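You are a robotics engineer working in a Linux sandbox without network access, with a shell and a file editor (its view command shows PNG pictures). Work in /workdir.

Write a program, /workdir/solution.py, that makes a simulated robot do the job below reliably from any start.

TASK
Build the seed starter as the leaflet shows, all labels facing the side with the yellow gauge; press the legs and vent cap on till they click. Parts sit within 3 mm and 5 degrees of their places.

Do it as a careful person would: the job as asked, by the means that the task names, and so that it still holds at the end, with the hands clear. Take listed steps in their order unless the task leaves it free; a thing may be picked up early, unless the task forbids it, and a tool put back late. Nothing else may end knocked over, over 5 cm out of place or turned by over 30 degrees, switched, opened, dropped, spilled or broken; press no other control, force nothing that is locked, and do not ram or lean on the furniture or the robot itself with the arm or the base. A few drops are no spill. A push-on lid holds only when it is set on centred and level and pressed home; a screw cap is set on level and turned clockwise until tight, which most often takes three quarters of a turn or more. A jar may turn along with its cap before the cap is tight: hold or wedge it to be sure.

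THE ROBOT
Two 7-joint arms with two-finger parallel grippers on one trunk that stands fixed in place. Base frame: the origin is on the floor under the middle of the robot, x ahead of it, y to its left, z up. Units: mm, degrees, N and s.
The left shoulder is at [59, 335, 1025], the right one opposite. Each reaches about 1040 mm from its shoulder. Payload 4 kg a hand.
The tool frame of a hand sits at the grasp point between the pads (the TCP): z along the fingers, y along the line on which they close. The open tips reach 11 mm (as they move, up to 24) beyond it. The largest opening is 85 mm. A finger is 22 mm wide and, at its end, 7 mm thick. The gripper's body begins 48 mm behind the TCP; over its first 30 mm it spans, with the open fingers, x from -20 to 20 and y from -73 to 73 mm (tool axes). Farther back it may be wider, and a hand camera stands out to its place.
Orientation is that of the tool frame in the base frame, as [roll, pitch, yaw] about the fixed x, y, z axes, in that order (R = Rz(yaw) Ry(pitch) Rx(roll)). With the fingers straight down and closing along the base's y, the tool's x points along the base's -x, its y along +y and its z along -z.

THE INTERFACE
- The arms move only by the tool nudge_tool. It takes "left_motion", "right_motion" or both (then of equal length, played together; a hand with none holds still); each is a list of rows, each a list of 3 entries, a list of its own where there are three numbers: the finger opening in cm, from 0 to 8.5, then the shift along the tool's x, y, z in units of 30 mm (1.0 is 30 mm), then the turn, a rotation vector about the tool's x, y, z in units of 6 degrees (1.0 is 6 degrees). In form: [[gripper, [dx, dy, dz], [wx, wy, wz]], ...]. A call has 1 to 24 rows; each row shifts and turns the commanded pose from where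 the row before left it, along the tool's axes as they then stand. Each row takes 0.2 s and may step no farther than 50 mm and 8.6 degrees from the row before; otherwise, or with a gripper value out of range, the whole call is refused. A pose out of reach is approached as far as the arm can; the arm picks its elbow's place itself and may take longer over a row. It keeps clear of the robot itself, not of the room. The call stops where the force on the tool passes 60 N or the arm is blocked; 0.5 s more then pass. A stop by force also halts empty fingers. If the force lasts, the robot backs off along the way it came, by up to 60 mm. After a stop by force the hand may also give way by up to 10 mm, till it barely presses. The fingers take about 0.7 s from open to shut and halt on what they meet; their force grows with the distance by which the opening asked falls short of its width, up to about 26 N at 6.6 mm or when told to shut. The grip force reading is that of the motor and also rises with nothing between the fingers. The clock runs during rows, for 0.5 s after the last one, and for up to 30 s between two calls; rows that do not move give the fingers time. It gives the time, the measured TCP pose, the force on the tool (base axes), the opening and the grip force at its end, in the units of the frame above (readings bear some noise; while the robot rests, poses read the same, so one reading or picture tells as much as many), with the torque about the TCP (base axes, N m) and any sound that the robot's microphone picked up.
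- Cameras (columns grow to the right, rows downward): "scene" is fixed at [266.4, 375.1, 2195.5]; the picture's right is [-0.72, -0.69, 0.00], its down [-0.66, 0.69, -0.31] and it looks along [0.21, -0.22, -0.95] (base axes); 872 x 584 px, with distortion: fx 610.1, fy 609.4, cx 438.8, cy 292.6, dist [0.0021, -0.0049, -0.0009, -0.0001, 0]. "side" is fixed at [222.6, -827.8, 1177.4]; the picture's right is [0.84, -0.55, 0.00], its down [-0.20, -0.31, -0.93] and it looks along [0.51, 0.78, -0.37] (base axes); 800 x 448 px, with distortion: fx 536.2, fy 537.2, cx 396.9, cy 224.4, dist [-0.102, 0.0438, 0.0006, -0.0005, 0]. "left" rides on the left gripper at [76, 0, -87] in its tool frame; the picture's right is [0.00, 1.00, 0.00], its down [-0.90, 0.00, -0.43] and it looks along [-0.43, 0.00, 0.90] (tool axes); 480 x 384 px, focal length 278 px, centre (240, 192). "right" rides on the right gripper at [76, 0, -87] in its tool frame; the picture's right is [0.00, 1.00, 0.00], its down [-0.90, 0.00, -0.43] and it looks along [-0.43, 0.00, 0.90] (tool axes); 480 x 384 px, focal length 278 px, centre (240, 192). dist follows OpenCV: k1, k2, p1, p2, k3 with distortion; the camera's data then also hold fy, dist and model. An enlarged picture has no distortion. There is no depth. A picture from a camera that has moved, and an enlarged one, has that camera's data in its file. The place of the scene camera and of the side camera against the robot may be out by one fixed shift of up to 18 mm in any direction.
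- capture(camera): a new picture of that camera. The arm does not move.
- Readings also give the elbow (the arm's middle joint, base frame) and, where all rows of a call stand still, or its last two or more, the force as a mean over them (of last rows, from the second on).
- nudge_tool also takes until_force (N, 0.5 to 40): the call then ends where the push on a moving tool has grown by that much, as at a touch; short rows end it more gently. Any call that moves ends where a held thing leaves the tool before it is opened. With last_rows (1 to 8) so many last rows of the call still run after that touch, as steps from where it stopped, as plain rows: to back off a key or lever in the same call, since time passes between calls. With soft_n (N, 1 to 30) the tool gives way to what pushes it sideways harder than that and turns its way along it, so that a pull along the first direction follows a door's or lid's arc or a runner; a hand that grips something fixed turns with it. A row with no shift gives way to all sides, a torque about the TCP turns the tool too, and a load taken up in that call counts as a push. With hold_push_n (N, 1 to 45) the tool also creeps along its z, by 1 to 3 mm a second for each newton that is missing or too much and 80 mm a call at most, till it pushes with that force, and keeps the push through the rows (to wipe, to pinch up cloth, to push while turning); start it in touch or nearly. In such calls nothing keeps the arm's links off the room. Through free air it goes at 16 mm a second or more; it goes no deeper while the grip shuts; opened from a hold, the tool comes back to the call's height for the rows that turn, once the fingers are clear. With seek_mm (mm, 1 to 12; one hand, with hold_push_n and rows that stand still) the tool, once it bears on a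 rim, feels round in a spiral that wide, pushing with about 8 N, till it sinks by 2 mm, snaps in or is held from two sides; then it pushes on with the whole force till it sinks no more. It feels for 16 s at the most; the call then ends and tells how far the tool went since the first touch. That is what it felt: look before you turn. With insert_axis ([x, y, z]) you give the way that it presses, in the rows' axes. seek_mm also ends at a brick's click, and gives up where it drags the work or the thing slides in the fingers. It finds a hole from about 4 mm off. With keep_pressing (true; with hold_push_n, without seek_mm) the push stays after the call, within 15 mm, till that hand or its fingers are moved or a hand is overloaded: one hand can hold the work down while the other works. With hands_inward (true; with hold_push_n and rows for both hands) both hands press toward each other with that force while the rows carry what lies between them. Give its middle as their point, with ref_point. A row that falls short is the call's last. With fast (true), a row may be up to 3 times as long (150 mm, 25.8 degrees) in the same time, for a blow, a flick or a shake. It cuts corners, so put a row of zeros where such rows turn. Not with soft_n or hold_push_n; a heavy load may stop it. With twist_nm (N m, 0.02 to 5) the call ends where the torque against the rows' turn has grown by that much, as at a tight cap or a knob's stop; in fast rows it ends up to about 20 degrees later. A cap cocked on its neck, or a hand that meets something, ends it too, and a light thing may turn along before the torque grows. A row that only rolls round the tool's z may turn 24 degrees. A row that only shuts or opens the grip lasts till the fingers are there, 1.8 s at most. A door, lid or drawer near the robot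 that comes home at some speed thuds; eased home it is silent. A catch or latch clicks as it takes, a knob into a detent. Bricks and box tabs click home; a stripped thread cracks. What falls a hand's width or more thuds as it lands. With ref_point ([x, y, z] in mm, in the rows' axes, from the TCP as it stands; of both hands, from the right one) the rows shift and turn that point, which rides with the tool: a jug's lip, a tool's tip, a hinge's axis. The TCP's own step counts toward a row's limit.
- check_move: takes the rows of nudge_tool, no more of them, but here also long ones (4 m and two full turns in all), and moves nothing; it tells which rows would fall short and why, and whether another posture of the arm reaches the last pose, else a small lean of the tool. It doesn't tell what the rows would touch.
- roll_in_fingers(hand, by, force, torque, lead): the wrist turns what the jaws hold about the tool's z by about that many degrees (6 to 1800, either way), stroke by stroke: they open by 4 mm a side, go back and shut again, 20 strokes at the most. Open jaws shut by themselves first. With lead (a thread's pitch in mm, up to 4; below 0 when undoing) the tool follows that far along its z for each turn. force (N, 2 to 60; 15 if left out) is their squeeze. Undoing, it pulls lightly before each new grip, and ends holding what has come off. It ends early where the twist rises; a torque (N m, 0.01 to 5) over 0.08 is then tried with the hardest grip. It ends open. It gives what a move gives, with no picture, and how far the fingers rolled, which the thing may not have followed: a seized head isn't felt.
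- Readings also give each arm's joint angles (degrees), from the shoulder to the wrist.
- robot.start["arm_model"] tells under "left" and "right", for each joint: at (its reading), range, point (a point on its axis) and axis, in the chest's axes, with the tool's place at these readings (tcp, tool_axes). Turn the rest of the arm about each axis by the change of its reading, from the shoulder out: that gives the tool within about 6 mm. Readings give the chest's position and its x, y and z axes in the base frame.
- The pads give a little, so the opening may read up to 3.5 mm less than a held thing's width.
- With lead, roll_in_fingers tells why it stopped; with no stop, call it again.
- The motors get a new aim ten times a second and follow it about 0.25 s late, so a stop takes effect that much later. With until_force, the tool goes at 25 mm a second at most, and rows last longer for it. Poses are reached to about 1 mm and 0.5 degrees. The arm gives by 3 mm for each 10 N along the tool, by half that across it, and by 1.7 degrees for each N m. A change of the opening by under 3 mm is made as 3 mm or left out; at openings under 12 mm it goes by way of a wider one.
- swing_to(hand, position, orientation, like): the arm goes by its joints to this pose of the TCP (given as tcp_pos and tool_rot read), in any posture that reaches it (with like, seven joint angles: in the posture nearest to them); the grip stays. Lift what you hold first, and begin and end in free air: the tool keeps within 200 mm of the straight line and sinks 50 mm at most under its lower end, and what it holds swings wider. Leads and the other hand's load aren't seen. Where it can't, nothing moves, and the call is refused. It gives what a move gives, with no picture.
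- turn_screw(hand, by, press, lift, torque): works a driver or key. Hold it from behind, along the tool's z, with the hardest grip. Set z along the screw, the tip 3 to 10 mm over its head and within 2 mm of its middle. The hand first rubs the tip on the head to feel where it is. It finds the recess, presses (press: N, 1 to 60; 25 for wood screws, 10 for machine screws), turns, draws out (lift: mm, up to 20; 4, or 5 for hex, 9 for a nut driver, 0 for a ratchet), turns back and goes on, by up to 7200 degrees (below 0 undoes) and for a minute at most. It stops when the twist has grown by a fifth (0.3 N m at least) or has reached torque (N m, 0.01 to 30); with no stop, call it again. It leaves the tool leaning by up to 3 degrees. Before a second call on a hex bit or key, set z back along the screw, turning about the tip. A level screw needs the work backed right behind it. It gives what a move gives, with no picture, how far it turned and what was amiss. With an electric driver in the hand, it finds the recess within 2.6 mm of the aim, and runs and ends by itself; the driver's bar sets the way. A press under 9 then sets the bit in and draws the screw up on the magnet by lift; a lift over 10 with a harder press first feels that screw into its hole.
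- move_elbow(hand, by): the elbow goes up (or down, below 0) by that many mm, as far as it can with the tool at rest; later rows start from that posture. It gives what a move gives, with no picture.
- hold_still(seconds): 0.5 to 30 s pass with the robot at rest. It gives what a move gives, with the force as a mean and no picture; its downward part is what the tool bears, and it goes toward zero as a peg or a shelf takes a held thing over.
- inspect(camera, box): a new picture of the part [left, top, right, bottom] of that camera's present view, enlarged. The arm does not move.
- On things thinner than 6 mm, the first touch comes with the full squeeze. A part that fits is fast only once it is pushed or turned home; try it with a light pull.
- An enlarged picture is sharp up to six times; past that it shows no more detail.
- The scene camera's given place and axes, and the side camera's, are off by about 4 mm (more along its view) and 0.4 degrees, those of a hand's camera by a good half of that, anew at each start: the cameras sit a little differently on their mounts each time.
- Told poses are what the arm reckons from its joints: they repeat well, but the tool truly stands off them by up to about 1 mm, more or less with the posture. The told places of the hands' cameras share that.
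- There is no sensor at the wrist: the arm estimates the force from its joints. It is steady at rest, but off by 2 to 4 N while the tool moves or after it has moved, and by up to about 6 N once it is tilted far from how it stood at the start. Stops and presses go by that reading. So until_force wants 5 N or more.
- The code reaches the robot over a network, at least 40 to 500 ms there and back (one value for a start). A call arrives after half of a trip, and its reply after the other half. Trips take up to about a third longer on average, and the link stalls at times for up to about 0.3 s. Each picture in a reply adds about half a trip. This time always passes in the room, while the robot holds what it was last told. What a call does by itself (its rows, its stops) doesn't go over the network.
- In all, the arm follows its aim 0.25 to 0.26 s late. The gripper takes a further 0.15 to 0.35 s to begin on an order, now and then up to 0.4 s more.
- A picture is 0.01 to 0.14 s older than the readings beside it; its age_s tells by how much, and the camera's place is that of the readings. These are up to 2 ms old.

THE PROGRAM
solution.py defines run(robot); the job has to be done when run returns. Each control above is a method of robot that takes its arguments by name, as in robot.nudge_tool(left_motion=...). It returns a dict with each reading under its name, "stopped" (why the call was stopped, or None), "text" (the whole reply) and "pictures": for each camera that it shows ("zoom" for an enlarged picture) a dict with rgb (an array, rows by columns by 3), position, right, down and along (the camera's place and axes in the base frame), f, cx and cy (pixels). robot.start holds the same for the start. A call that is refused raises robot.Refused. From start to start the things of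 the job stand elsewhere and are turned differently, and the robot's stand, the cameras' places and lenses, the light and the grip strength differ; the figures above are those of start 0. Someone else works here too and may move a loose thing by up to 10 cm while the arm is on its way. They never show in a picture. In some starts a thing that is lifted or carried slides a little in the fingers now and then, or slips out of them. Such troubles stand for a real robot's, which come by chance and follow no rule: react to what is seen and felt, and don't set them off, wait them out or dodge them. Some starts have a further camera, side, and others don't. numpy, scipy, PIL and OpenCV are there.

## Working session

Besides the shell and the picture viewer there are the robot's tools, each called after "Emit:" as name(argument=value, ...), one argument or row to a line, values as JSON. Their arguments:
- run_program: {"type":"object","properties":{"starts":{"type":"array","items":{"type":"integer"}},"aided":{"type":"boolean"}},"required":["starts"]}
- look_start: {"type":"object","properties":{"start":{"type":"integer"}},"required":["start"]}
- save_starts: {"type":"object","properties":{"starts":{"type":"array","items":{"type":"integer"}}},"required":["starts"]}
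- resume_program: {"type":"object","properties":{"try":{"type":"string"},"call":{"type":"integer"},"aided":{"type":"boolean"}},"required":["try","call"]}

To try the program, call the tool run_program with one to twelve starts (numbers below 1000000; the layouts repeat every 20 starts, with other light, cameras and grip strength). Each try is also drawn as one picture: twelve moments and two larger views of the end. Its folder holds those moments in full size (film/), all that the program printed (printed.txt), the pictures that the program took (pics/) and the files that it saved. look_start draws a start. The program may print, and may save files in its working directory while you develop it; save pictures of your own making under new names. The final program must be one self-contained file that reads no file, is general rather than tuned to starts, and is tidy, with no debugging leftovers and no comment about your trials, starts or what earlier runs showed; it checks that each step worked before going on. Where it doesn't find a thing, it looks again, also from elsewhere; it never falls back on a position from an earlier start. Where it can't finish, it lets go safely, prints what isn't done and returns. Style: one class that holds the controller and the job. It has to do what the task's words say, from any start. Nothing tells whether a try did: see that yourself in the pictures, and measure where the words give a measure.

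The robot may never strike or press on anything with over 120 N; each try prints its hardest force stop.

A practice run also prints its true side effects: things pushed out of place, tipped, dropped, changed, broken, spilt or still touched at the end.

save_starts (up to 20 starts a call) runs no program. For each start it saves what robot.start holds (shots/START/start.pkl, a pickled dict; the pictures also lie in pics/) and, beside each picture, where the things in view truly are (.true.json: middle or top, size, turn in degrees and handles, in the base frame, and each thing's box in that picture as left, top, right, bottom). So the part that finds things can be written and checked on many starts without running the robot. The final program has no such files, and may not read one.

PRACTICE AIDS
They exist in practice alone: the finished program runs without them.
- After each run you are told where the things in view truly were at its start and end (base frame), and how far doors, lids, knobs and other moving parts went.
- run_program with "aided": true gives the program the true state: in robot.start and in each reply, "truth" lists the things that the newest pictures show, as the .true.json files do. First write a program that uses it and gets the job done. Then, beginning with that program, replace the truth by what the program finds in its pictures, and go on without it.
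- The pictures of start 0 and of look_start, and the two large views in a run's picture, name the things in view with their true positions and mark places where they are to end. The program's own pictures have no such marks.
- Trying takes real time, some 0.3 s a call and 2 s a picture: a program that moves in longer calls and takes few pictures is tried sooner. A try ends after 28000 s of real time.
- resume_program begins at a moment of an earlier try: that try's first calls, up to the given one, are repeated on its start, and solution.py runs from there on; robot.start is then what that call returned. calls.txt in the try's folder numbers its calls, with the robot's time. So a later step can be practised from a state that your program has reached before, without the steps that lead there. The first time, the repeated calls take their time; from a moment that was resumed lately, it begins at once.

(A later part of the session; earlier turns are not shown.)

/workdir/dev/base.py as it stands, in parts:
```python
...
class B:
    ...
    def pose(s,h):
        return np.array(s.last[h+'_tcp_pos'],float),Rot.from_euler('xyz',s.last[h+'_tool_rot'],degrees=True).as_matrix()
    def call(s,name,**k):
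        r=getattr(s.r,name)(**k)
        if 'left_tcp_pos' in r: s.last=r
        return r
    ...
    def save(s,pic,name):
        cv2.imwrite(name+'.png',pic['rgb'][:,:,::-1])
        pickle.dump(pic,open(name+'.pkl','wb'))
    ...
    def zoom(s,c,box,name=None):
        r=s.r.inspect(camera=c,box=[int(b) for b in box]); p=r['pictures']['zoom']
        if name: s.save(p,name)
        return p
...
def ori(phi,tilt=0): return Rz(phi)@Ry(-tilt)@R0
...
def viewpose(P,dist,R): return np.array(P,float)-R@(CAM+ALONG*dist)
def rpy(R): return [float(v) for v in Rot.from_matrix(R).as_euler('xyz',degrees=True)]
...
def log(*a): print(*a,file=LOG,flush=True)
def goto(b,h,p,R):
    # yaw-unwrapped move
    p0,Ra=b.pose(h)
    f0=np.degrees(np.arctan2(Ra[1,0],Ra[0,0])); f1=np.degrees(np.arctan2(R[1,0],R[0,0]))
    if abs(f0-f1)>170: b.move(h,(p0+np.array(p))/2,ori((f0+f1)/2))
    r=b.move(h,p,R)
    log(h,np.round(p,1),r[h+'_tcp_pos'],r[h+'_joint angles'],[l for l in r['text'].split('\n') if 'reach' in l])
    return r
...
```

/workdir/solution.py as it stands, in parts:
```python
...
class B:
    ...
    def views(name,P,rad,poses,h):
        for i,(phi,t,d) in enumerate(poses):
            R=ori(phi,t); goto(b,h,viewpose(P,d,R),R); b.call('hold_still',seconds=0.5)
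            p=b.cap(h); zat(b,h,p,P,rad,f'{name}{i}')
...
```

```bash
cd /workdir
cat > dev/dims.py <<'E'
import pickle,numpy as np,cv2,sys
from scipy.spatial.transform import Rotation as Rot
from scipy.optimize import least_squares
np.set_printoptions(suppress=True,precision=2,linewidth=150)
D='runs/006_start6'
def load(n):
    p=pickle.load(open(f'{D}/{n}.pkl','rb')); p['R']=np.stack([p['right'],p['down'],p['along']],1)
    p['log']=np.log(cv2.GaussianBlur(p['rgb'].astype(np.float32),(0,0),0.7)+8); return p
def proj(p,X):
    d=(X-p['position'])@p['R']; return d[...,:2]/d[...,2:]*p['f']+[p['cx']-.5,p['cy']-.5]
def circ(r,z,n=48): a=np.arange(n)*2*np.pi/n; return np.c_[r*np.cos(a),r*np.sin(a),np.full(n,z)]
def rect(a,b,z,r=0.01,c=(0,0)):
    o=[]
    for k,(sx,sy) in enumerate([(1,1),(-1,1),(-1,-1),(1,-1)]):
        for t in np.linspace(0,np.pi/2,4)+k*np.pi/2: o.append([c[0]+sx*(a-r)+r*np.cos(t),c[1]+sy*(b-r)+r*np.sin(t),z])
    return np.array(o)
def inside(poly,uv): return np.array([cv2.pointPolygonTest(poly,(float(u),float(v)),False)>=0 for u,v in uv])
def run(name,pics,model,x0,shape,ranges=(14,8,4,3,2,2),camz=0.0):
    keys=list(shape); ns=len(keys); n=len(pics)
    x=np.r_[[shape[k] for k in keys],x0,np.zeros(2*n)].astype(float); xi=x.copy()
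    def groups(x):
        s=dict(zip(keys,x[:ns])); q=x[ns:ns+6]; R=Rot.from_euler('xyz',q[3:],degrees=True).as_matrix()
        return [(V@R.T+q[:3],w,ins,outs) for V,w,ins,outs in model(s)]
    for rg in ranges:
        obs=[]; G=groups(x); vis=[]
        for j,p in enumerate(pics):
            sh=x[ns+6+2*j:ns+8+2*j]; U=[proj(p,g[0])+sh for g in G]; H=[cv2.convexHull(u.astype(np.float32)) for u in U]
            im=p['rgb'][:,:,::-1].copy()
            for gi,(V,w,ins,outs) in enumerate(G):
                if w is None: continue
                u=U[gi]; idx=cv2.convexHull(u.astype(np.float32),returnPoints=False)[:,0]; nx=np.roll(idx,-1)
                L=np.linalg.norm(u[nx]-u[idx],axis=1); cs=np.r_[0,np.cumsum(L)]; t=np.arange(2,cs[-1],4); k=np.searchsorted(cs,t)-1; fr=(t-cs[k])/L[k]
                a,b=idx[k],nx[k]; uv=u[a]+(u[b]-u[a])*fr[:,None]; tg=(u[b]-u[a])/L[k,None]; nr=np.c_[tg[:,1],-tg[:,0]]
                if np.mean(((uv-u.mean(0))*nr).sum(1))<0: nr=-nr
                ok=(uv>5).all(1)&(uv<[475,379]).all(1)
                for i in ins: ok&=inside(H[i],uv)
                for i in outs: ok&=~inside(H[i],uv)
                if not ok.any(): continue
                a,b,fr,uv,nr,tg=[v[ok] for v in(a,b,fr,uv,nr,tg)]
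                ch=p['log']@np.array(w,np.float32); s=np.arange(-rg-1,rg+1.1,.5)
                pr=np.mean([cv2.remap(ch,*(uv[:,None]+nr[:,None]*s[None,:,None]+tg[:,None]*o).astype(np.float32).transpose(2,0,1),cv2.INTER_LINEAR) for o in(-1.5,0,1.5)],0)
                pr=np.exp(pr-pr.mean(1,keepdims=True))
                g=pr[:,:-2]-pr[:,2:]; m=g[:,1:-1].argmax(1)+1; r=np.arange(len(m)); d=(g[r,m-1]-g[r,m+1])/(2*(g[r,m-1]-2*g[r,m]+g[r,m+1])-1e-9)
                e=uv+nr*(s[m+1]+np.clip(d,-1,1)*.5)[:,None]; obs.append((j,gi,a,b,fr,e,nr))
                for q in uv: cv2.circle(im,(int(q[0]*16),int(q[1]*16)),8,(0,255,255),-1,cv2.LINE_AA,4)
            vis.append(im)
        def res(x):
            G=groups(x); o=[]
            for j,gi,a,b,fr,e,nr in obs:
                u=proj(pics[j],G[gi][0])+x[ns+6+2*j:ns+8+2*j]; o.append(((u[a]+(u[b]-u[a])*fr[:,None]-e)*nr).sum(1))
            return np.r_[np.concatenate(o),(x[:ns]-xi[:ns])*.3,(x[ns+2]-xi[ns+2])*3,(x[ns+3:ns+5]-xi[ns+3:ns+5])*30,x[ns+6:]*.05]
        r=least_squares(res,x,loss='soft_l1',f_scale=max(.3,rg/8),max_nfev=12); x=r.x
    print(name,dict(zip(keys,x[:ns].round(2).tolist())),x[ns:ns+6],'shift',x[ns+6:].round(0),'med',np.median(abs(r.fun)).round(2))
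    return vis
WH=(-.35,-.35,1); LUM=(.33,.33,.33); DARK=(-.33,-.33,-.33); V=[]
cat=np.vstack
V+=run('peg',[load(f'peg{i}') for i in range(3)],lambda s:[(cat([circ(s['r'],s['z0']),circ(s['r'],s['z1']),circ(s['rt'],12)]),(1,-1,0),[],[]),(circ(s['rt'],12),LUM,[],[])],[564,-32,740,0,0,0],dict(r=4,z0=3,z1=10,rt=2.9))[1:2]
def leg(s): return [(cat([circ(s['r'],0),circ(s['r'],s['L'])]),WH,[],[1]),(cat([circ(s['rp'],s['L']),circ(s['rp'],s['z1']),circ(s['rt'],s['z2'])]),WH,[],[0])]
th=np.radians(122-90); c=np.array([684,-442,748.])-25*np.array([np.cos(th+np.pi/2),np.sin(th+np.pi/2),0])
V+=run('leg',[load(f'leg{i}') for i in range(3)],leg,[*c,0,90,122],dict(r=8,L=40,rp=4.3,z1=46.5,rt=2.5,z2=50))[:2]
def deck(s):
    g=[(cat([rect(s['a'],s['b'],0),rect(s['a'],s['b'],s['h'])]),DARK,[],[]),(rect(s['a']-s['t'],s['b']-s['t'],s['h']),None,[],[])]
    for i in(-1,0,1):
        for j in(-1,1):
            n=len(g); c=(i*s['px'],j*s['py'])
            g+=[(rect(s['w'],s['w'],0,c=c),LUM,[n+1],[]),(rect(s['w'],s['w'],s['p'],c=c),LUM,[n],[])]
    for i in(-1,1):
        for j in(-1,1): g.append((circ(s['hr'],s['p'])+[i*102,j*50,0],DARK,[],[]))
    return g
V+=run('deck',[load(f'deck{i}') for i in range(4)],deck,[692,-242,753.5,0,0,-90],dict(a=120.5,b=79.5,h=13,t=2.5,px=60,py=36,w=23.5,p=6,hr=4.7),ranges=(5,4,3,2,2))[::3]
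def pot(s): return [(cat([rect(s['a'],s['a'],61,s['r']),rect(s['b'],s['b'],0,s['r'])]),(1,-1,0),[],[]),(rect(s['ai'],s['ai'],61,s['ri']),(-1,0,0),[],[]),(rect(s['sa'],s['sb'],s['sz'],1),DARK,[],[])]
V+=run('pot',[load(f'pot{i}') for i in range(4)],pot,[558,470,740,0,0,107],dict(a=25,b=19,r=3,ai=23.5,ri=2,sa=11.5,sb=3.5,sz=58))[1::2]
def dome(s): return [(cat([rect(s['a'],s['b'],0,3),rect(s['at'],s['bt'],s['h'],3)]),(-1,0,1),[],[])]
V+=run('dome',[load(f'dome{i}') for i in range(4)],dome,[762,440,740,0,0,-59],dict(a=116,b=75,at=105,bt=64,h=88))[::2]
def chim(s): return [(cat([circ(s['r'],s['z0']),circ(s['r'],s['z1']),circ(s['rt'],109)]),(1,-1,0),[],[]),(circ(s['ri'],109),DARK,[],[]),(circ(s['rt'],109),LUM,[],[])]
V+=run('chim',[load(f'chim{i}') for i in range(2)],chim,[762,440,740,0,0,0],dict(r=13,z0=88,z1=107,rt=12,ri=9.5))
def cap(s): return [(cat([circ(s['r'],0),circ(s['r'],s['z1']),circ(s['rt'],s['h'])]),(-1,1,0),[],[]),(circ(s['rt'],s['h']),LUM,[],[])]
V+=run('cap',[load(f'cap{i}') for i in range(2)],cap,[470,-77,740,0,0,0],dict(r=17,z1=14,rt=15.5,h=16),ranges=(40,30,14,8,4,3,2))[1:]
cv2.imwrite('pics/a.png',np.vstack([np.hstack(V[i:i+4]) for i in(0,4,8)]))
E
python3 dev/dims.py
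```

```text
peg {'r': 4.11, 'z0': 3.02, 'z1': 10.07, 'rt': 2.84} [564.11 -31.97 739.92   0.     0.   -10.85] shift [-4. -4. -7. -5. -7. -9.] med 0.19
leg {'r': 8.02, 'L': 39.63, 'rp': 4.07, 'z1': 46.59, 'rt': 2.27, 'z2': 49.55} [ 697.5  -462.35  748.04    0.     90.    121.99] shift [-7.  3. -8. -6. -1.  5.] med 0.1
deck {'a': 119.54, 'b': 79.28, 'h': 10.04, 't': 2.5, 'px': 61.84, 'py': 37.1, 'w': 22.22, 'p': 7.28, 'hr': 4.05} [ 690.67 -241.8   749.6     1.31   -0.02  -90.01] shift [-1. -4.  1.  3. -4.  1. -2. -2.] med 0.85
pot {'a': 25.25, 'b': 19.38, 'r': 4.09, 'ai': 23.88, 'ri': 2.63, 'sa': 9.25, 'sb': 1.17, 'sz': 55.63} [558.16 470.35 738.8    0.43   0.05 107.09] shift [ -0.  -7.  -4.  -5.   6.  -7.  -3. -14.] med 0.34
dome {'a': 115.01, 'b': 74.99, 'at': 101.55, 'bt': 60.07, 'h': 82.25} [763.32 436.88 740.06  -0.01  -0.13 -59.18] shift [-5. -0.  0.  1. -7. -5. -5. -5.] med 0.41
chim {'r': 13.51, 'z0': 87.15, 'z1': 92.92, 'rt': 11.61, 'ri': 8.97} [755.91 441.05 749.66   0.    -0.    -2.06] shift [ 10. -55.   5.   4.] med 1.25
cap {'r': 19.85, 'z1': 6.7, 'rt': 18.2, 'h': 15.74} [467.91 -79.37 740.05  -0.    -0.     4.01] shift [-35.  -6. -24.  -7.] med 1.2
```

View /workdir/pics/a.png

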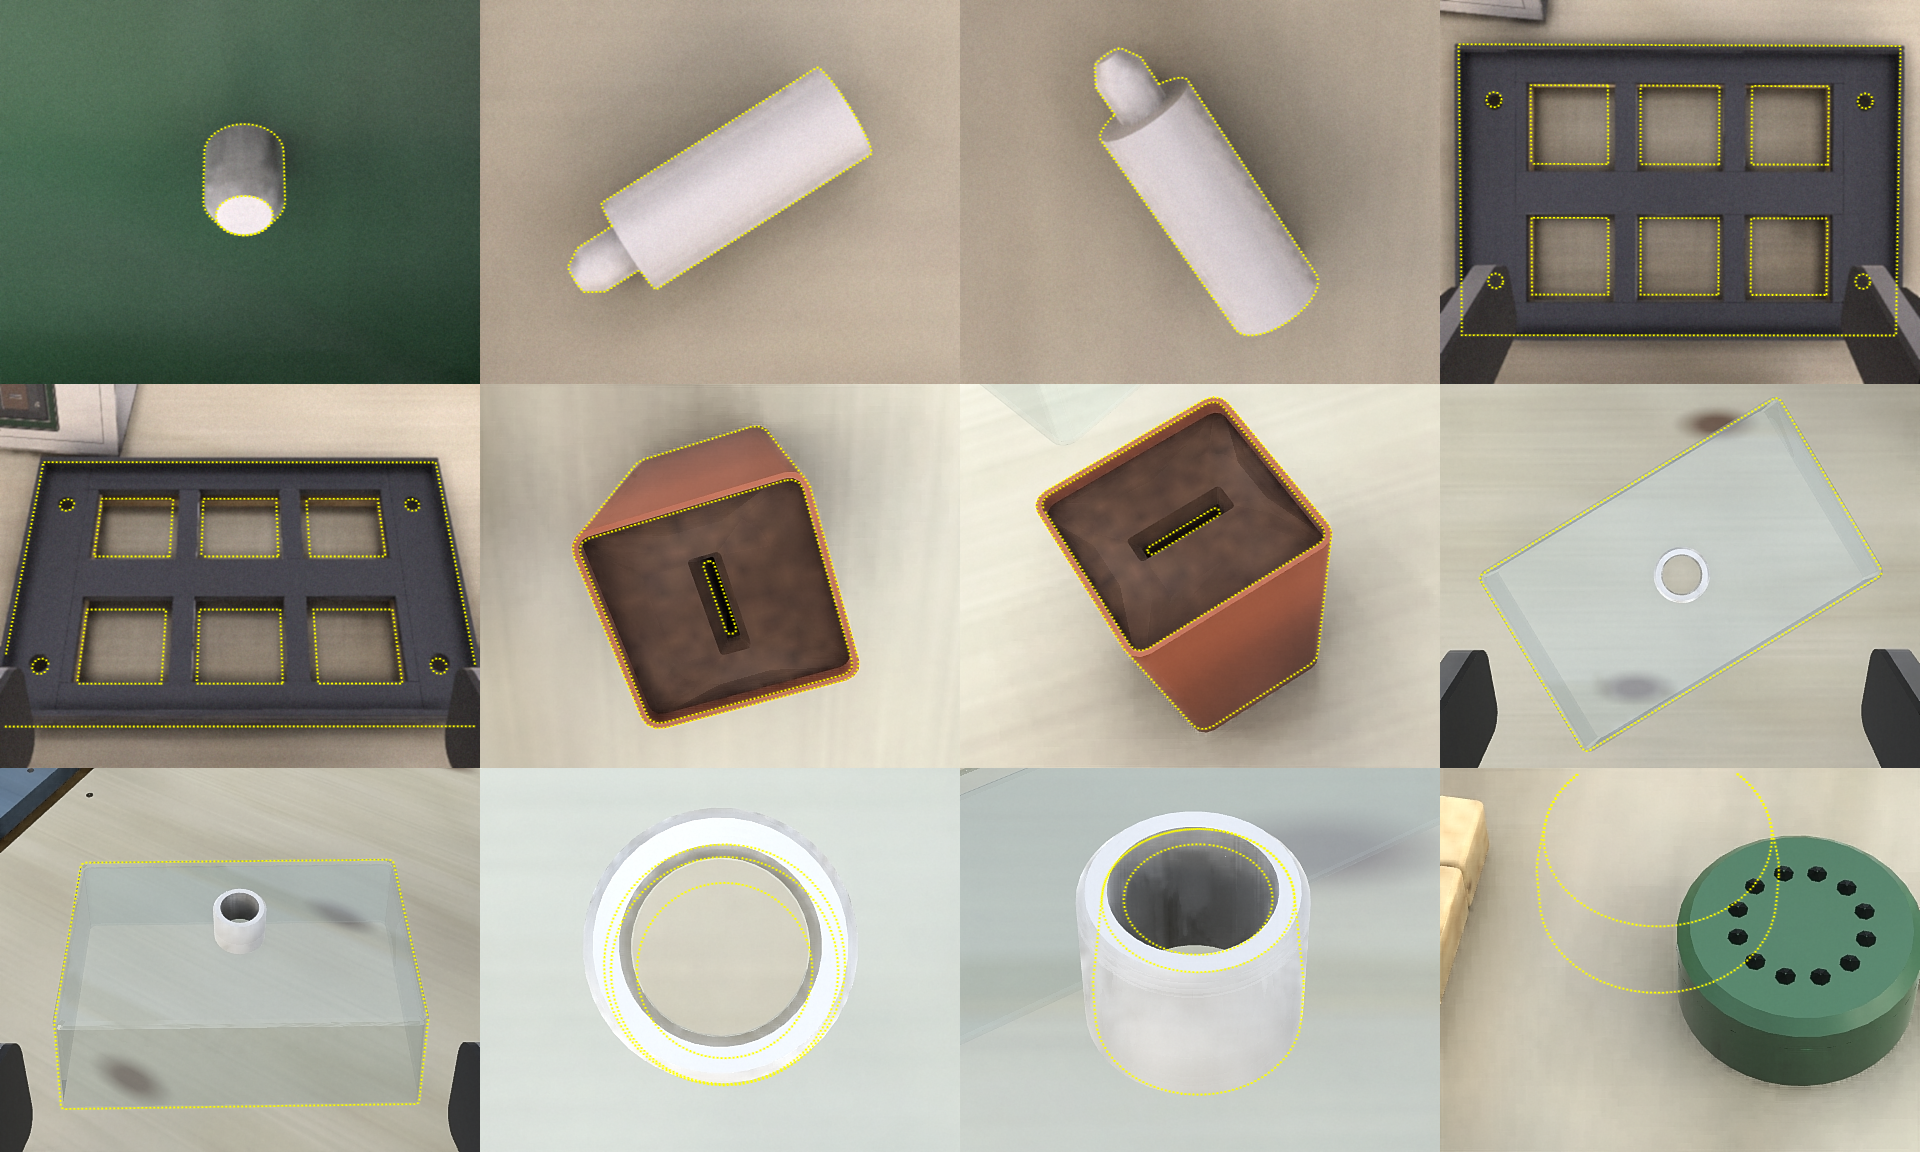

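```bash
cd /workdir; python3 - <<'E'
s=open('dev/dims.py').read()
head=s[:s.index("V+=run('peg'")]
open('dev/dims2.py','w').write(head+'''
BL=(-1,0,1); NB=(1,0,-1)
def deck(s):
    g=[(cat([rect(s['a'],s['b'],0),rect(s['a'],s['b'],s['h'])]),BL,[],[]),(rect(s['a']-s['t'],s['b']-s['t'],s['h']),None,[],[])]
    for i in(-1,0,1):
        for j in(-1,1):
            n=len(g); c=(i*s['px'],j*s['py'])
            g+=[(rect(s['w'],s['w'],0,c=c),NB,[n+1],[]),(rect(s['w'],s['w'],s['p'],c=c),NB,[n],[])]
    for i in(-1,1):
        for j in(-1,1): g.append((circ(s['hr'],s['p'])+[i*102,j*50,0],DARK,[],[]))
    return g
V+=run('deck',[load(f'deck{i}') for i in range(4)],deck,[692,-242,753.5,0,0,-90],dict(a=120.5,b=79.5,h=13,t=2.5,px=60,py=36,w=23.5,p=6,hr=4.7),ranges=(5,4,3,2,2))[::3]
def chim(s): return [(cat([circ(s['r'],s['z0']),circ(s['r'],s['z1']),circ(s['rt'],109)]),(1,-1,0),[],[]),(circ(s['ri'],109),DARK,[],[]),(circ(s['rt'],109),LUM,[],[])]
V+=run('chim',[load(f'chim{i}') for i in range(2)],chim,[763,439,740,0,0,0],dict(r=15,z0=85,z1=107,rt=14,ri=11),ranges=(8,8,6,4,3,2,2))
def cap(s): return [(cat([circ(s['r'],0),circ(s['r'],s['z1']),circ(s['rt'],s['h'])]),(-1,1,0),[],[]),(circ(s['rt'],s['h']),LUM,[],[])]
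p=load('cap0'); d=p['R']@[(362-p['cx'])/p['f'],(240-p['cy'])/p['f'],1]; X=p['position']+d*(756-p['position'][2])/d[2]
V+=run('cap',[load(f'cap{i}') for i in range(2)],cap,[X[0],X[1],740,0,0,0],dict(r=19,z1=14,rt=17.5,h=16),ranges=(14,10,8,4,3,2))
def lab(s):
    a,c=s['a'],s['c']
    return [(np.array([[x,y,z] for y in(-s['t'],s['t']) for x,z in[(-a,20),(a,20),(-a,80-c),(a,80-c),(-a+c,80),(a-c,80)]]),(1,-1,0),[],[])]
V+=run('label',[load(f'label{i}') for i in (1,2)],lab,[545,-217,746,-2,0,-90],dict(a=9,c=3,t=1.2),ranges=(8,6,4,3,2))
cv2.imwrite('pics/a.png',np.vstack([np.hstack(V[i:i+4]) for i in(0,4)]))
''')
E
python3 dev/dims2.py; python3 - <<'E'
import pickle,numpy as np,cv2
out=[]
for n in ['G8.5','G2.6','G0','Gside']:
    p=pickle.load(open(f'/workdir/runs/005_start6/{n}.pkl','rb')); t,R=p['tcp']
    ax=R[:,1] if n!='Gside' else R[:,0]
    u,v=np.meshgrid(np.arange(-120,120,.5),np.arange(-220,40,.5))
    X=t+u[...,None]*ax+v[...,None]*R[:,2]; d=X-p['position']; z=d@p['along']
    im=cv2.remap(p['rgb'][:,:,::-1],(d@p['right']/z*p['f']+p['cx']-.5).astype('f4'),(d@p['down']/z*p['f']+p['cy']-.5).astype('f4'),cv2.INTER_CUBIC)
    im=(255*(im/255.)**.6).astype(np.uint8)
    for k in range(-120,121,20): cv2.line(im,((k+120)*2,0),((k+120)*2,520),(0,255,255) if k else (0,0,255),1); cv2.putText(im,str(k),((k+120)*2,515),0,.35,(0,0,255))
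    for k in range(-220,40,20): cv2.line(im,(0,(k+220)*2),(480,(k+220)*2),(0,255,255) if k else (0,0,255),1); cv2.putText(im,str(k),(0,(k+220)*2),0,.35,(0,0,255))
    out.append(im)
a=cv2.imread('/workdir/pics/a.png'); cv2.imwrite('/workdir/pics/a.png',np.vstack([a,np.hstack(out)]))
E
```

```text
deck {'a': 120.02, 'b': 79.12, 'h': 10.0, 't': 2.5, 'px': 60.0, 'py': 36.31, 'w': 24.29, 'p': 4.21, 'hr': 4.28} [ 690.55 -241.1   753.86    0.08    0.05  -89.99] shift [ 1. -3. -0.  1. -3. -3. -0. -3.] med 0.43
chim {'r': 16.45, 'z0': 88.74, 'z1': 99.18, 'rt': 14.49, 'ri': 11.46} [758.69 440.73 731.52   0.04   0.78  -1.46] shift [  2. -36.  12. -56.] med 0.37
cap {'r': 19.39, 'z1': 9.85, 'rt': 17.51, 'h': 11.16} [446.78 -52.01 739.46  -0.01  -0.     3.14] shift [ 51. -88.  13. -85.] med 0.49
label {'a': 8.45, 'c': 2.93, 't': 0.97} [ 539.76 -213.15  748.35   -2.      0.    -89.51] shift [ 11. -18.  -3.   6.] med 0.22
```

View /workdir/pics/a.png

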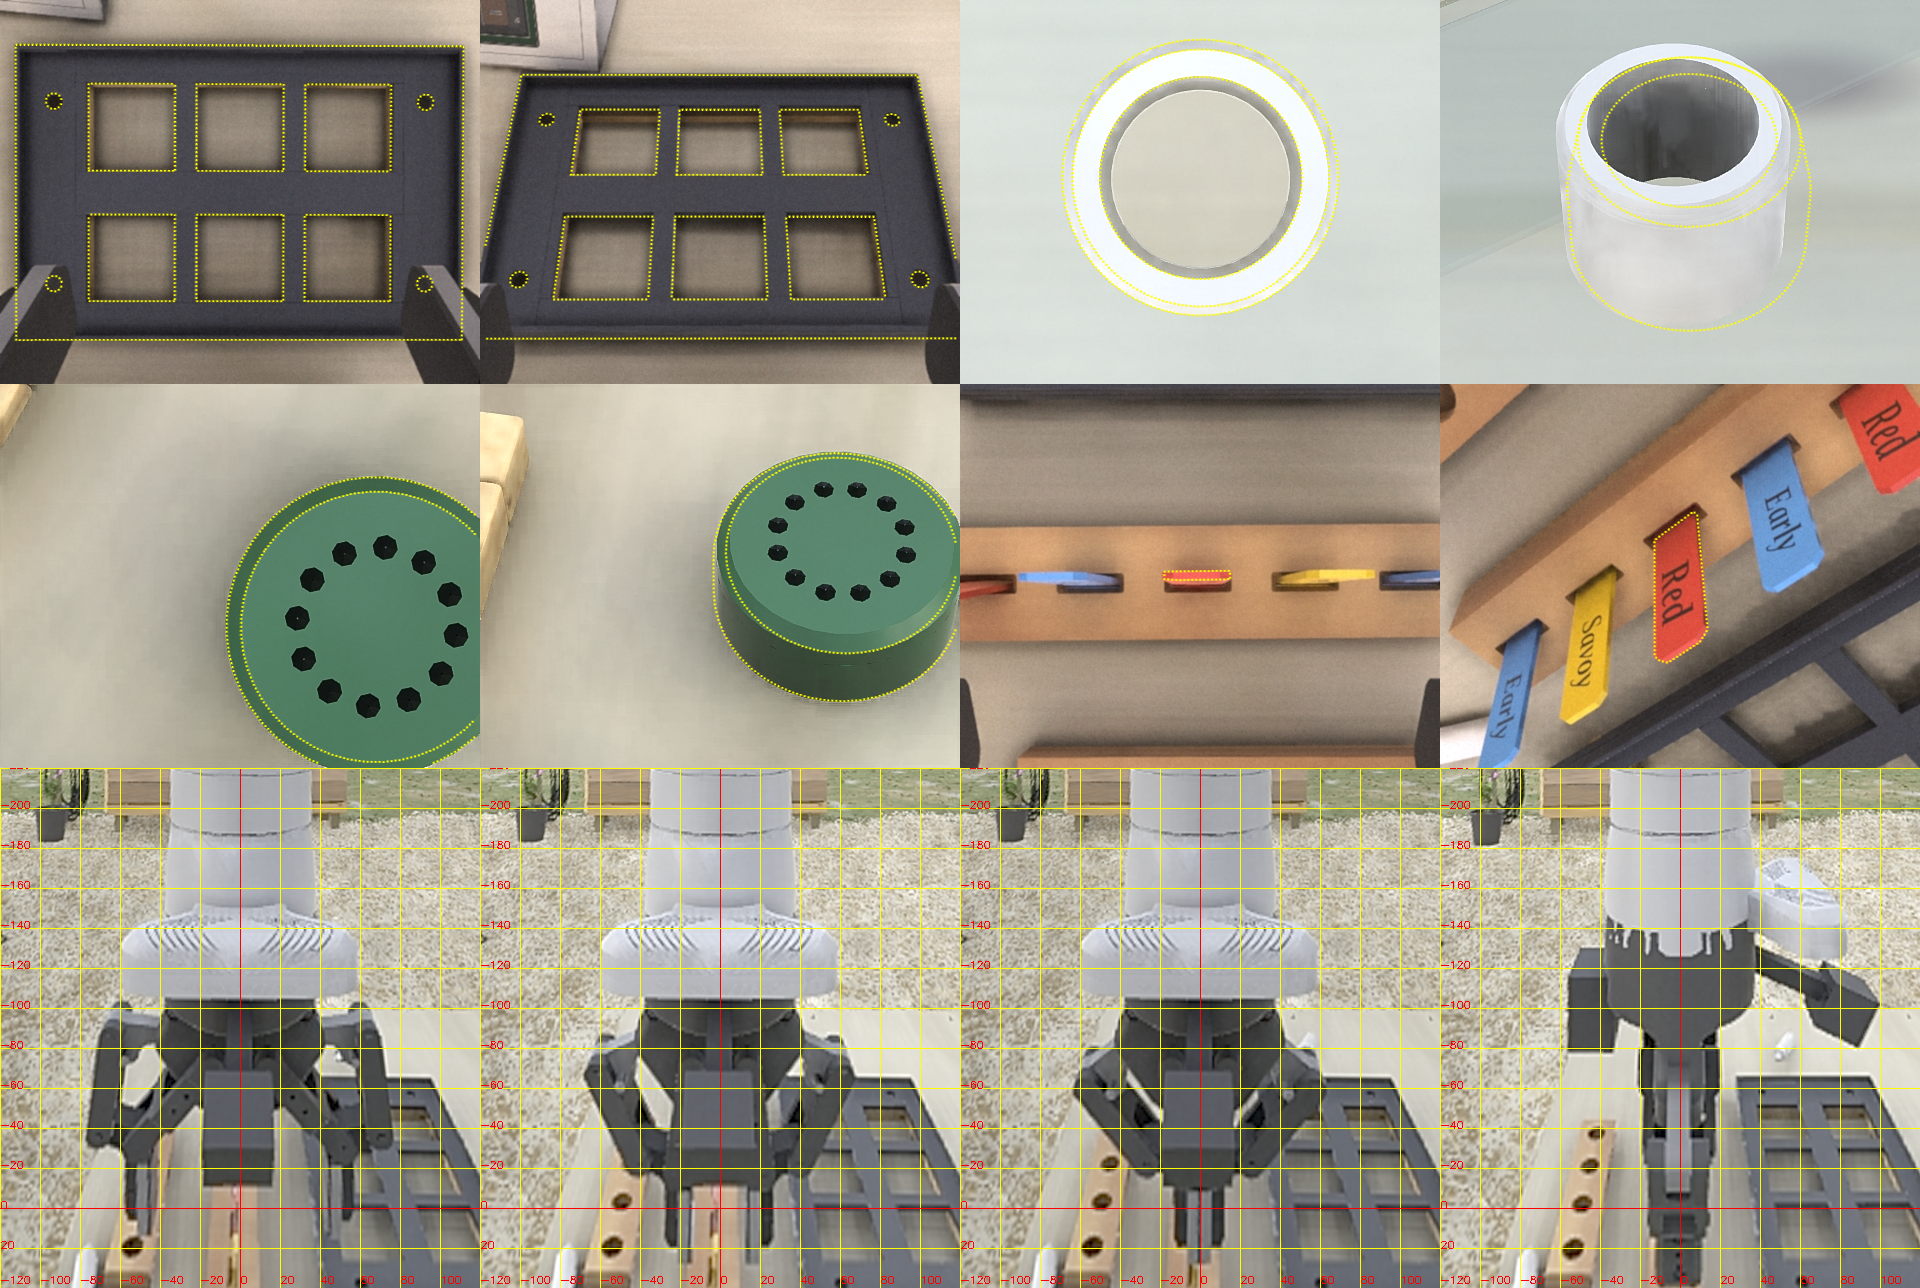

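```bash
cd /workdir; python3 - <<'E'
s=open('dev/dims.py').read()
head=s[:s.index("V+=run('peg'")].replace("(x[ns+2]-xi[ns+2])*3,","(x[ns+2]-xi[ns+2])*30,").replace("x[ns+6:]*.05","x[ns+6:]*.5")
open('dev/dims2.py','w').write(head+'''
def back(p,uv,z): d=p['R']@[(uv[0]-p['cx'])/p['f'],(uv[1]-p['cy'])/p['f'],1]; return p['position']+d*(z-p['position'][2])/d[2]
p0,p1=load('chim0'),load('chim1')
for z in(845,849,853): print(back(p0,(240,177),z),back(p1,(233,124),z),[ (X:=back(p0,(240+r,177),z)-back(p0,(240,177),z)).round(1) for r in(100,128,138)],back(p1,(233,332),825),back(p1,(233,332),830))
p0,p1=load('cap0'),load('cap1')
for z in(754,757,760,763): print(back(p0,(377,243),z),back(p1,(361,157),z),[np.linalg.norm(back(p0,(377+r,243),z)-back(p0,(377,243),z)).round(1) for r in(80,135,150)])
def cap(s): return [(cat([circ(s['r'],0),circ(s['r'],s['z1']),circ(s['rt'],s['h'])]),(-1,1,0),[],[]),(circ(s['rt'],s['h']),LUM,[],[])]
X=back(p0,(377,243),758)
V+=run('cap',[load(f'cap{i}') for i in range(2)],cap,[X[0],X[1],740,0,0,0],dict(r=19,z1=16,rt=17,h=18),ranges=(8,6,4,3,2))
def chim(s): return [(cat([circ(s['r'],s['z0']),circ(s['r'],s['z1']),circ(s['rt'],109)]),(1,-1,0),[],[]),(circ(s['ri'],109),DARK,[],[]),(circ(s['rt'],109),LUM,[],[])]
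X=back(load('chim0'),(240,177),849)
V+=run('chim',[load(f'chim{i}') for i in range(2)],chim,[X[0],X[1],740,0,0,0],dict(r=15,z0=85,z1=106,rt=13.7,ri=10.7),ranges=(12,8,6,4,3,2,2))
p=load('T1')
for z in(765,768,772): print(z,[back(p,uv,z).round(1) for uv in[(129,20),(360,20),(129,338),(360,338)]])
cv2.imwrite('pics/a.png',np.hstack(V))
import glob
o=[]
for st in(0,1,2):
    p=pickle.load(open(f'runs/004_start{st}/sceneR.pkl','rb')); p['R']=np.stack([p['right'],p['down'],p['along']],1)
    y,x=np.meshgrid(np.arange(80,-560,-1.),np.arange(1000,260,-1.)); uv=proj(p,np.dstack([x,y,np.full(x.shape,755.)])).astype('f4')
    o.append(cv2.remap(p['rgb'][:,:,::-1],uv[...,0],uv[...,1],cv2.INTER_LINEAR))
cv2.imwrite('pics/a.png',np.vstack([np.hstack(V),np.hstack(o)]))
''')
E
python3 dev/dims2.py
```

```text
[764.27 440.54 845.  ] [768.53 441.1  845.  ] [array([  0.1, -11. ,   0. ]), array([  0.1, -14.1,   0. ]), array([  0.1, -15.2,   0. ])] [749.2 441.2 825. ] [745.71 441.2  830.  ]
[764.25 440.55 849.  ] [764.91 441.1  849.  ] [array([  0. , -10.8,   0. ]), array([  0.1, -13.8,   0. ]), array([  0.1, -14.9,   0. ])] [749.2 441.2 825. ] [745.71 441.2  830.  ]
[764.22 440.57 853.  ] [761.3 441.1 853. ] [array([  0. , -10.6,   0. ]), array([  0.1, -13.5,   0. ]), array([  0.1, -14.6,   0. ])] [749.2 441.2 825. ] [745.71 441.2  830.  ]
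[447.08 -65.12 754.  ] [447.14 -67.7  754.  ] [np.float64(10.2), np.float64(17.2), np.float64(19.1)]
[447.36 -65.08 757.  ] [447.02 -65.5  757.  ] [np.float64(10.0), np.float64(16.9), np.float64(18.8)]
[447.65 -65.03 760.  ] [446.9  -63.29 760.  ] [np.float64(9.9), np.float64(16.6), np.float64(18.5)]
[447.94 -64.98 763.  ] [446.78 -61.09 763.  ] [np.float64(9.7), np.float64(16.4), np.float64(18.2)]
cap {'r': 18.96, 'z1': 14.04, 'rt': 17.06, 'h': 15.65} [447.25 -64.92 740.     1.07   0.    -1.08] shift [-1.  0.  3. -6.] med 0.25
chim {'r': 15.05, 'z0': 84.76, 'z1': 107.56, 'rt': 13.83, 'ri': 10.94} [761.62 440.79 740.    -0.17   0.49  -0.43] shift [  6. -15.   0. -17.] med 0.15
765 [array([518.1, 216.3, 765. ]), array([716.2, 216.2, 765. ]), array([516.8, -57.9, 765. ]), array([717.2, -58.1, 765. ])]
768 [array([519.3, 214.5, 768. ]), array([714.9, 214.4, 768. ]), array([518. , -56.3, 768. ]), array([715.9, -56.4, 768. ])]
772 [array([520.9, 212.1, 772. ]), array([713.2, 212. , 772. ]), array([519.6, -54.1, 772. ]), array([714.2, -54.3, 772. ])]
```

View /workdir/pics/a.png

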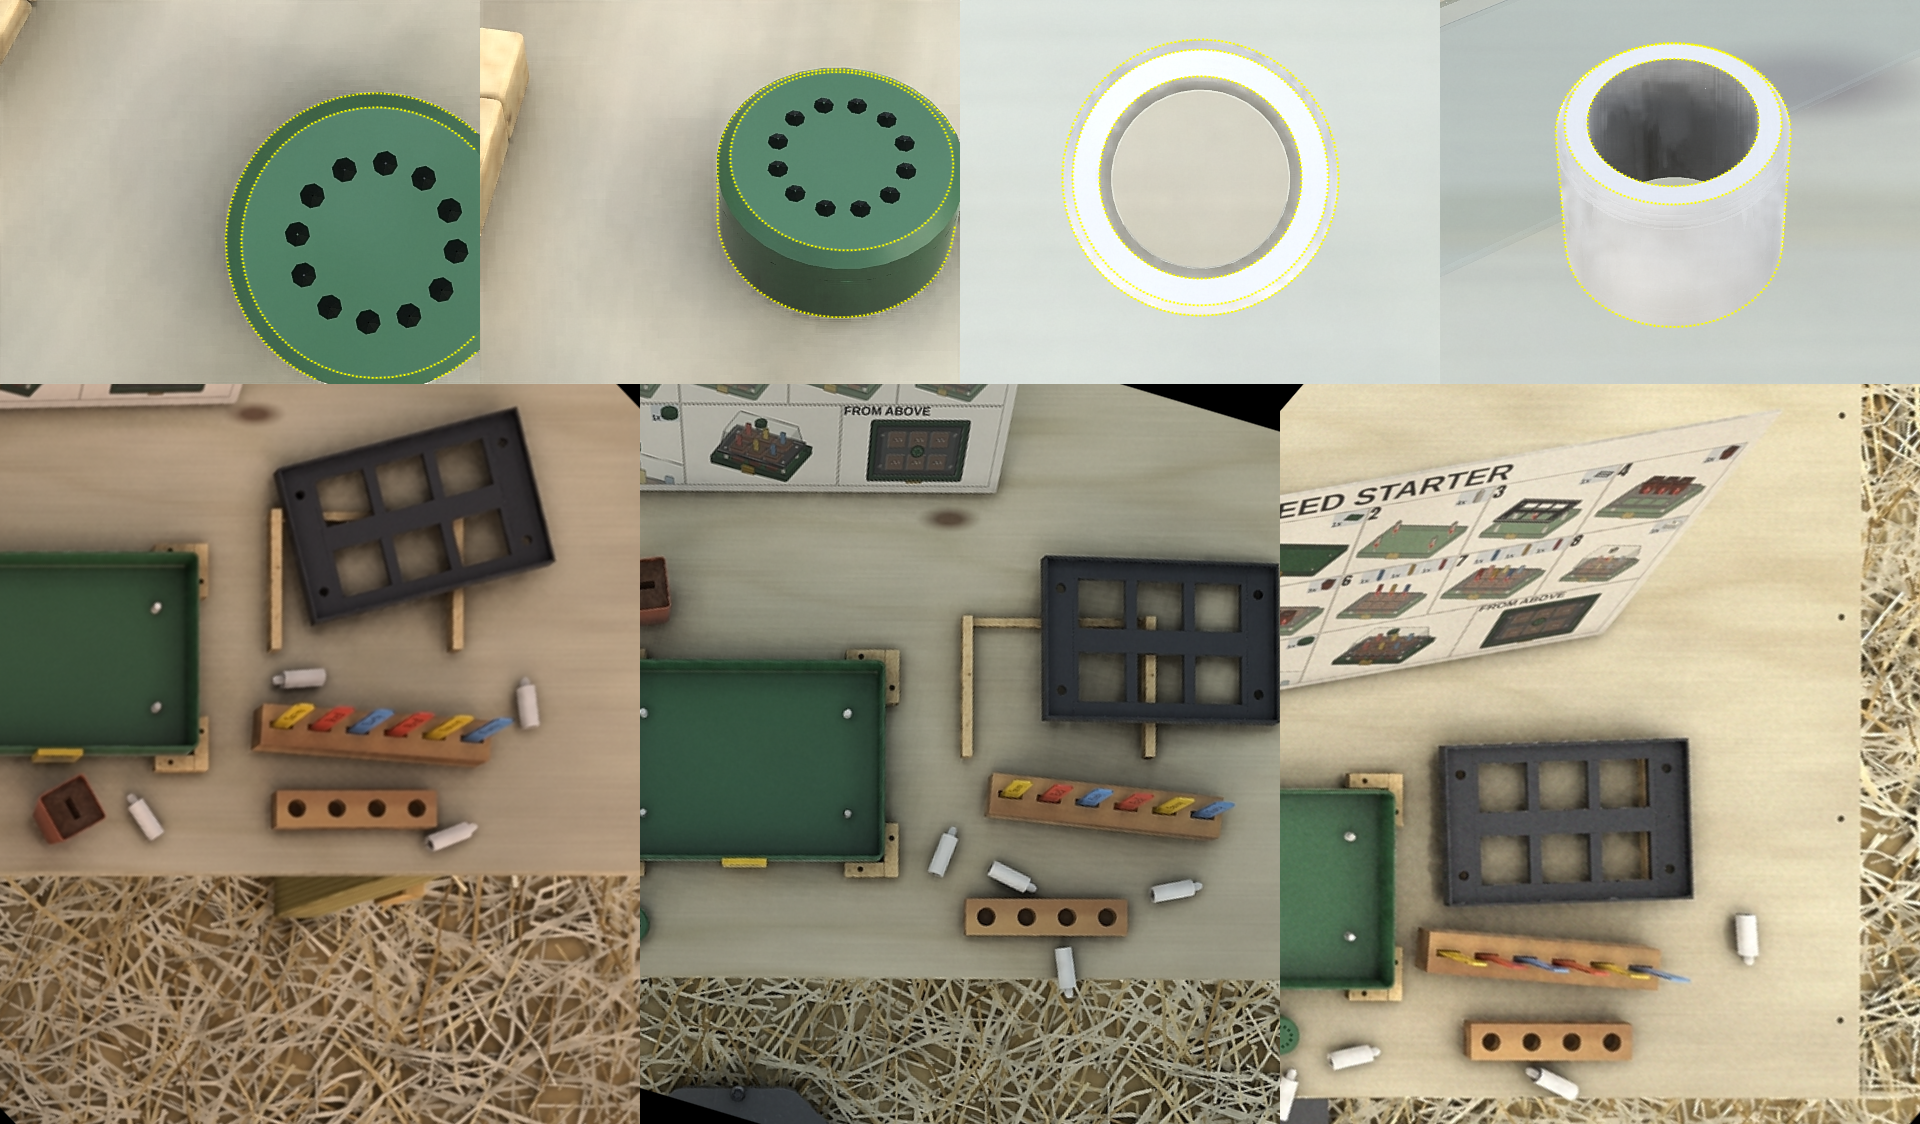

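```bash
cd /workdir
cat dev/base.py > solution.py; cat >> solution.py <<'E'
def run(robot):
    b=B(robot)
    for h,sg in(('left',1),('right',-1)):
        try:
            r=b.call('swing_to',hand=h,position=[150,sg*660,1050],orientation=rpy(ori(sg*60)),like=[-75,10,0,100,0,70,0]); log(h,r['time_s'],r[h+'_joint angles'],r['stopped'])
        except Exception as e: print('REF',h,e)
    sc=b.cap('scene','scene')
    def zbox(P,name):
        uv=proj(sc,P); lo=uv.min(0); hi=uv.max(0)
        b.zoom('scene',[max(0,lo[0]),max(0,lo[1]),min(872,hi[0]),min(584,hi[1])],name)
    y,x=np.meshgrid(np.arange(400,-400,-4.),np.arange(950,300,-4.)); uv=proj(sc,np.dstack([x,y,np.full(x.shape,755.)])).astype('f4')
    im=cv2.remap(sc['rgb'],uv[...,0],uv[...,1],cv2.INTER_LINEAR).astype(float)
    g=((im[...,1]>1.25*im[...,0])&(im[...,1]>1.1*im[...,2])).astype(np.uint8)
    n,lab,st,c=cv2.connectedComponentsWithStats(g); k=1+st[1:,4].argmax(); C=np.array([x[lab==k].mean(),y[lab==k].mean(),740]); log('tray',C)
    zbox([C+[a,c,0] for a in(-230,230) for c in(-520,100)],'sceneR')
    zbox([C+[a,c,0] for a in(-230,300) for c in(-50,650)],'sceneL')
    zbox([C+[a,c,z] for a,z in((250,30),(380,200)) for c in(-170,130)],'leaf')
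    for h,sg in(('left',1),('right',-1)):
        R=ori(-sg*50,25); goto(b,h,viewpose(C+[-20,0,0],280,R),R); p=b.cap(h); p['tcp']=b.pose(h); b.save(p,'tray_'+h)
        R=ori(0,25); goto(b,h,viewpose(C+[0,sg*330,0],440,R),R); p=b.cap(h); p['tcp']=b.pose(h); b.save(p,'top_'+h)
        goto(b,h,[300,sg*560,1050],ori(sg*30))
E
```

```text
(no output)
```

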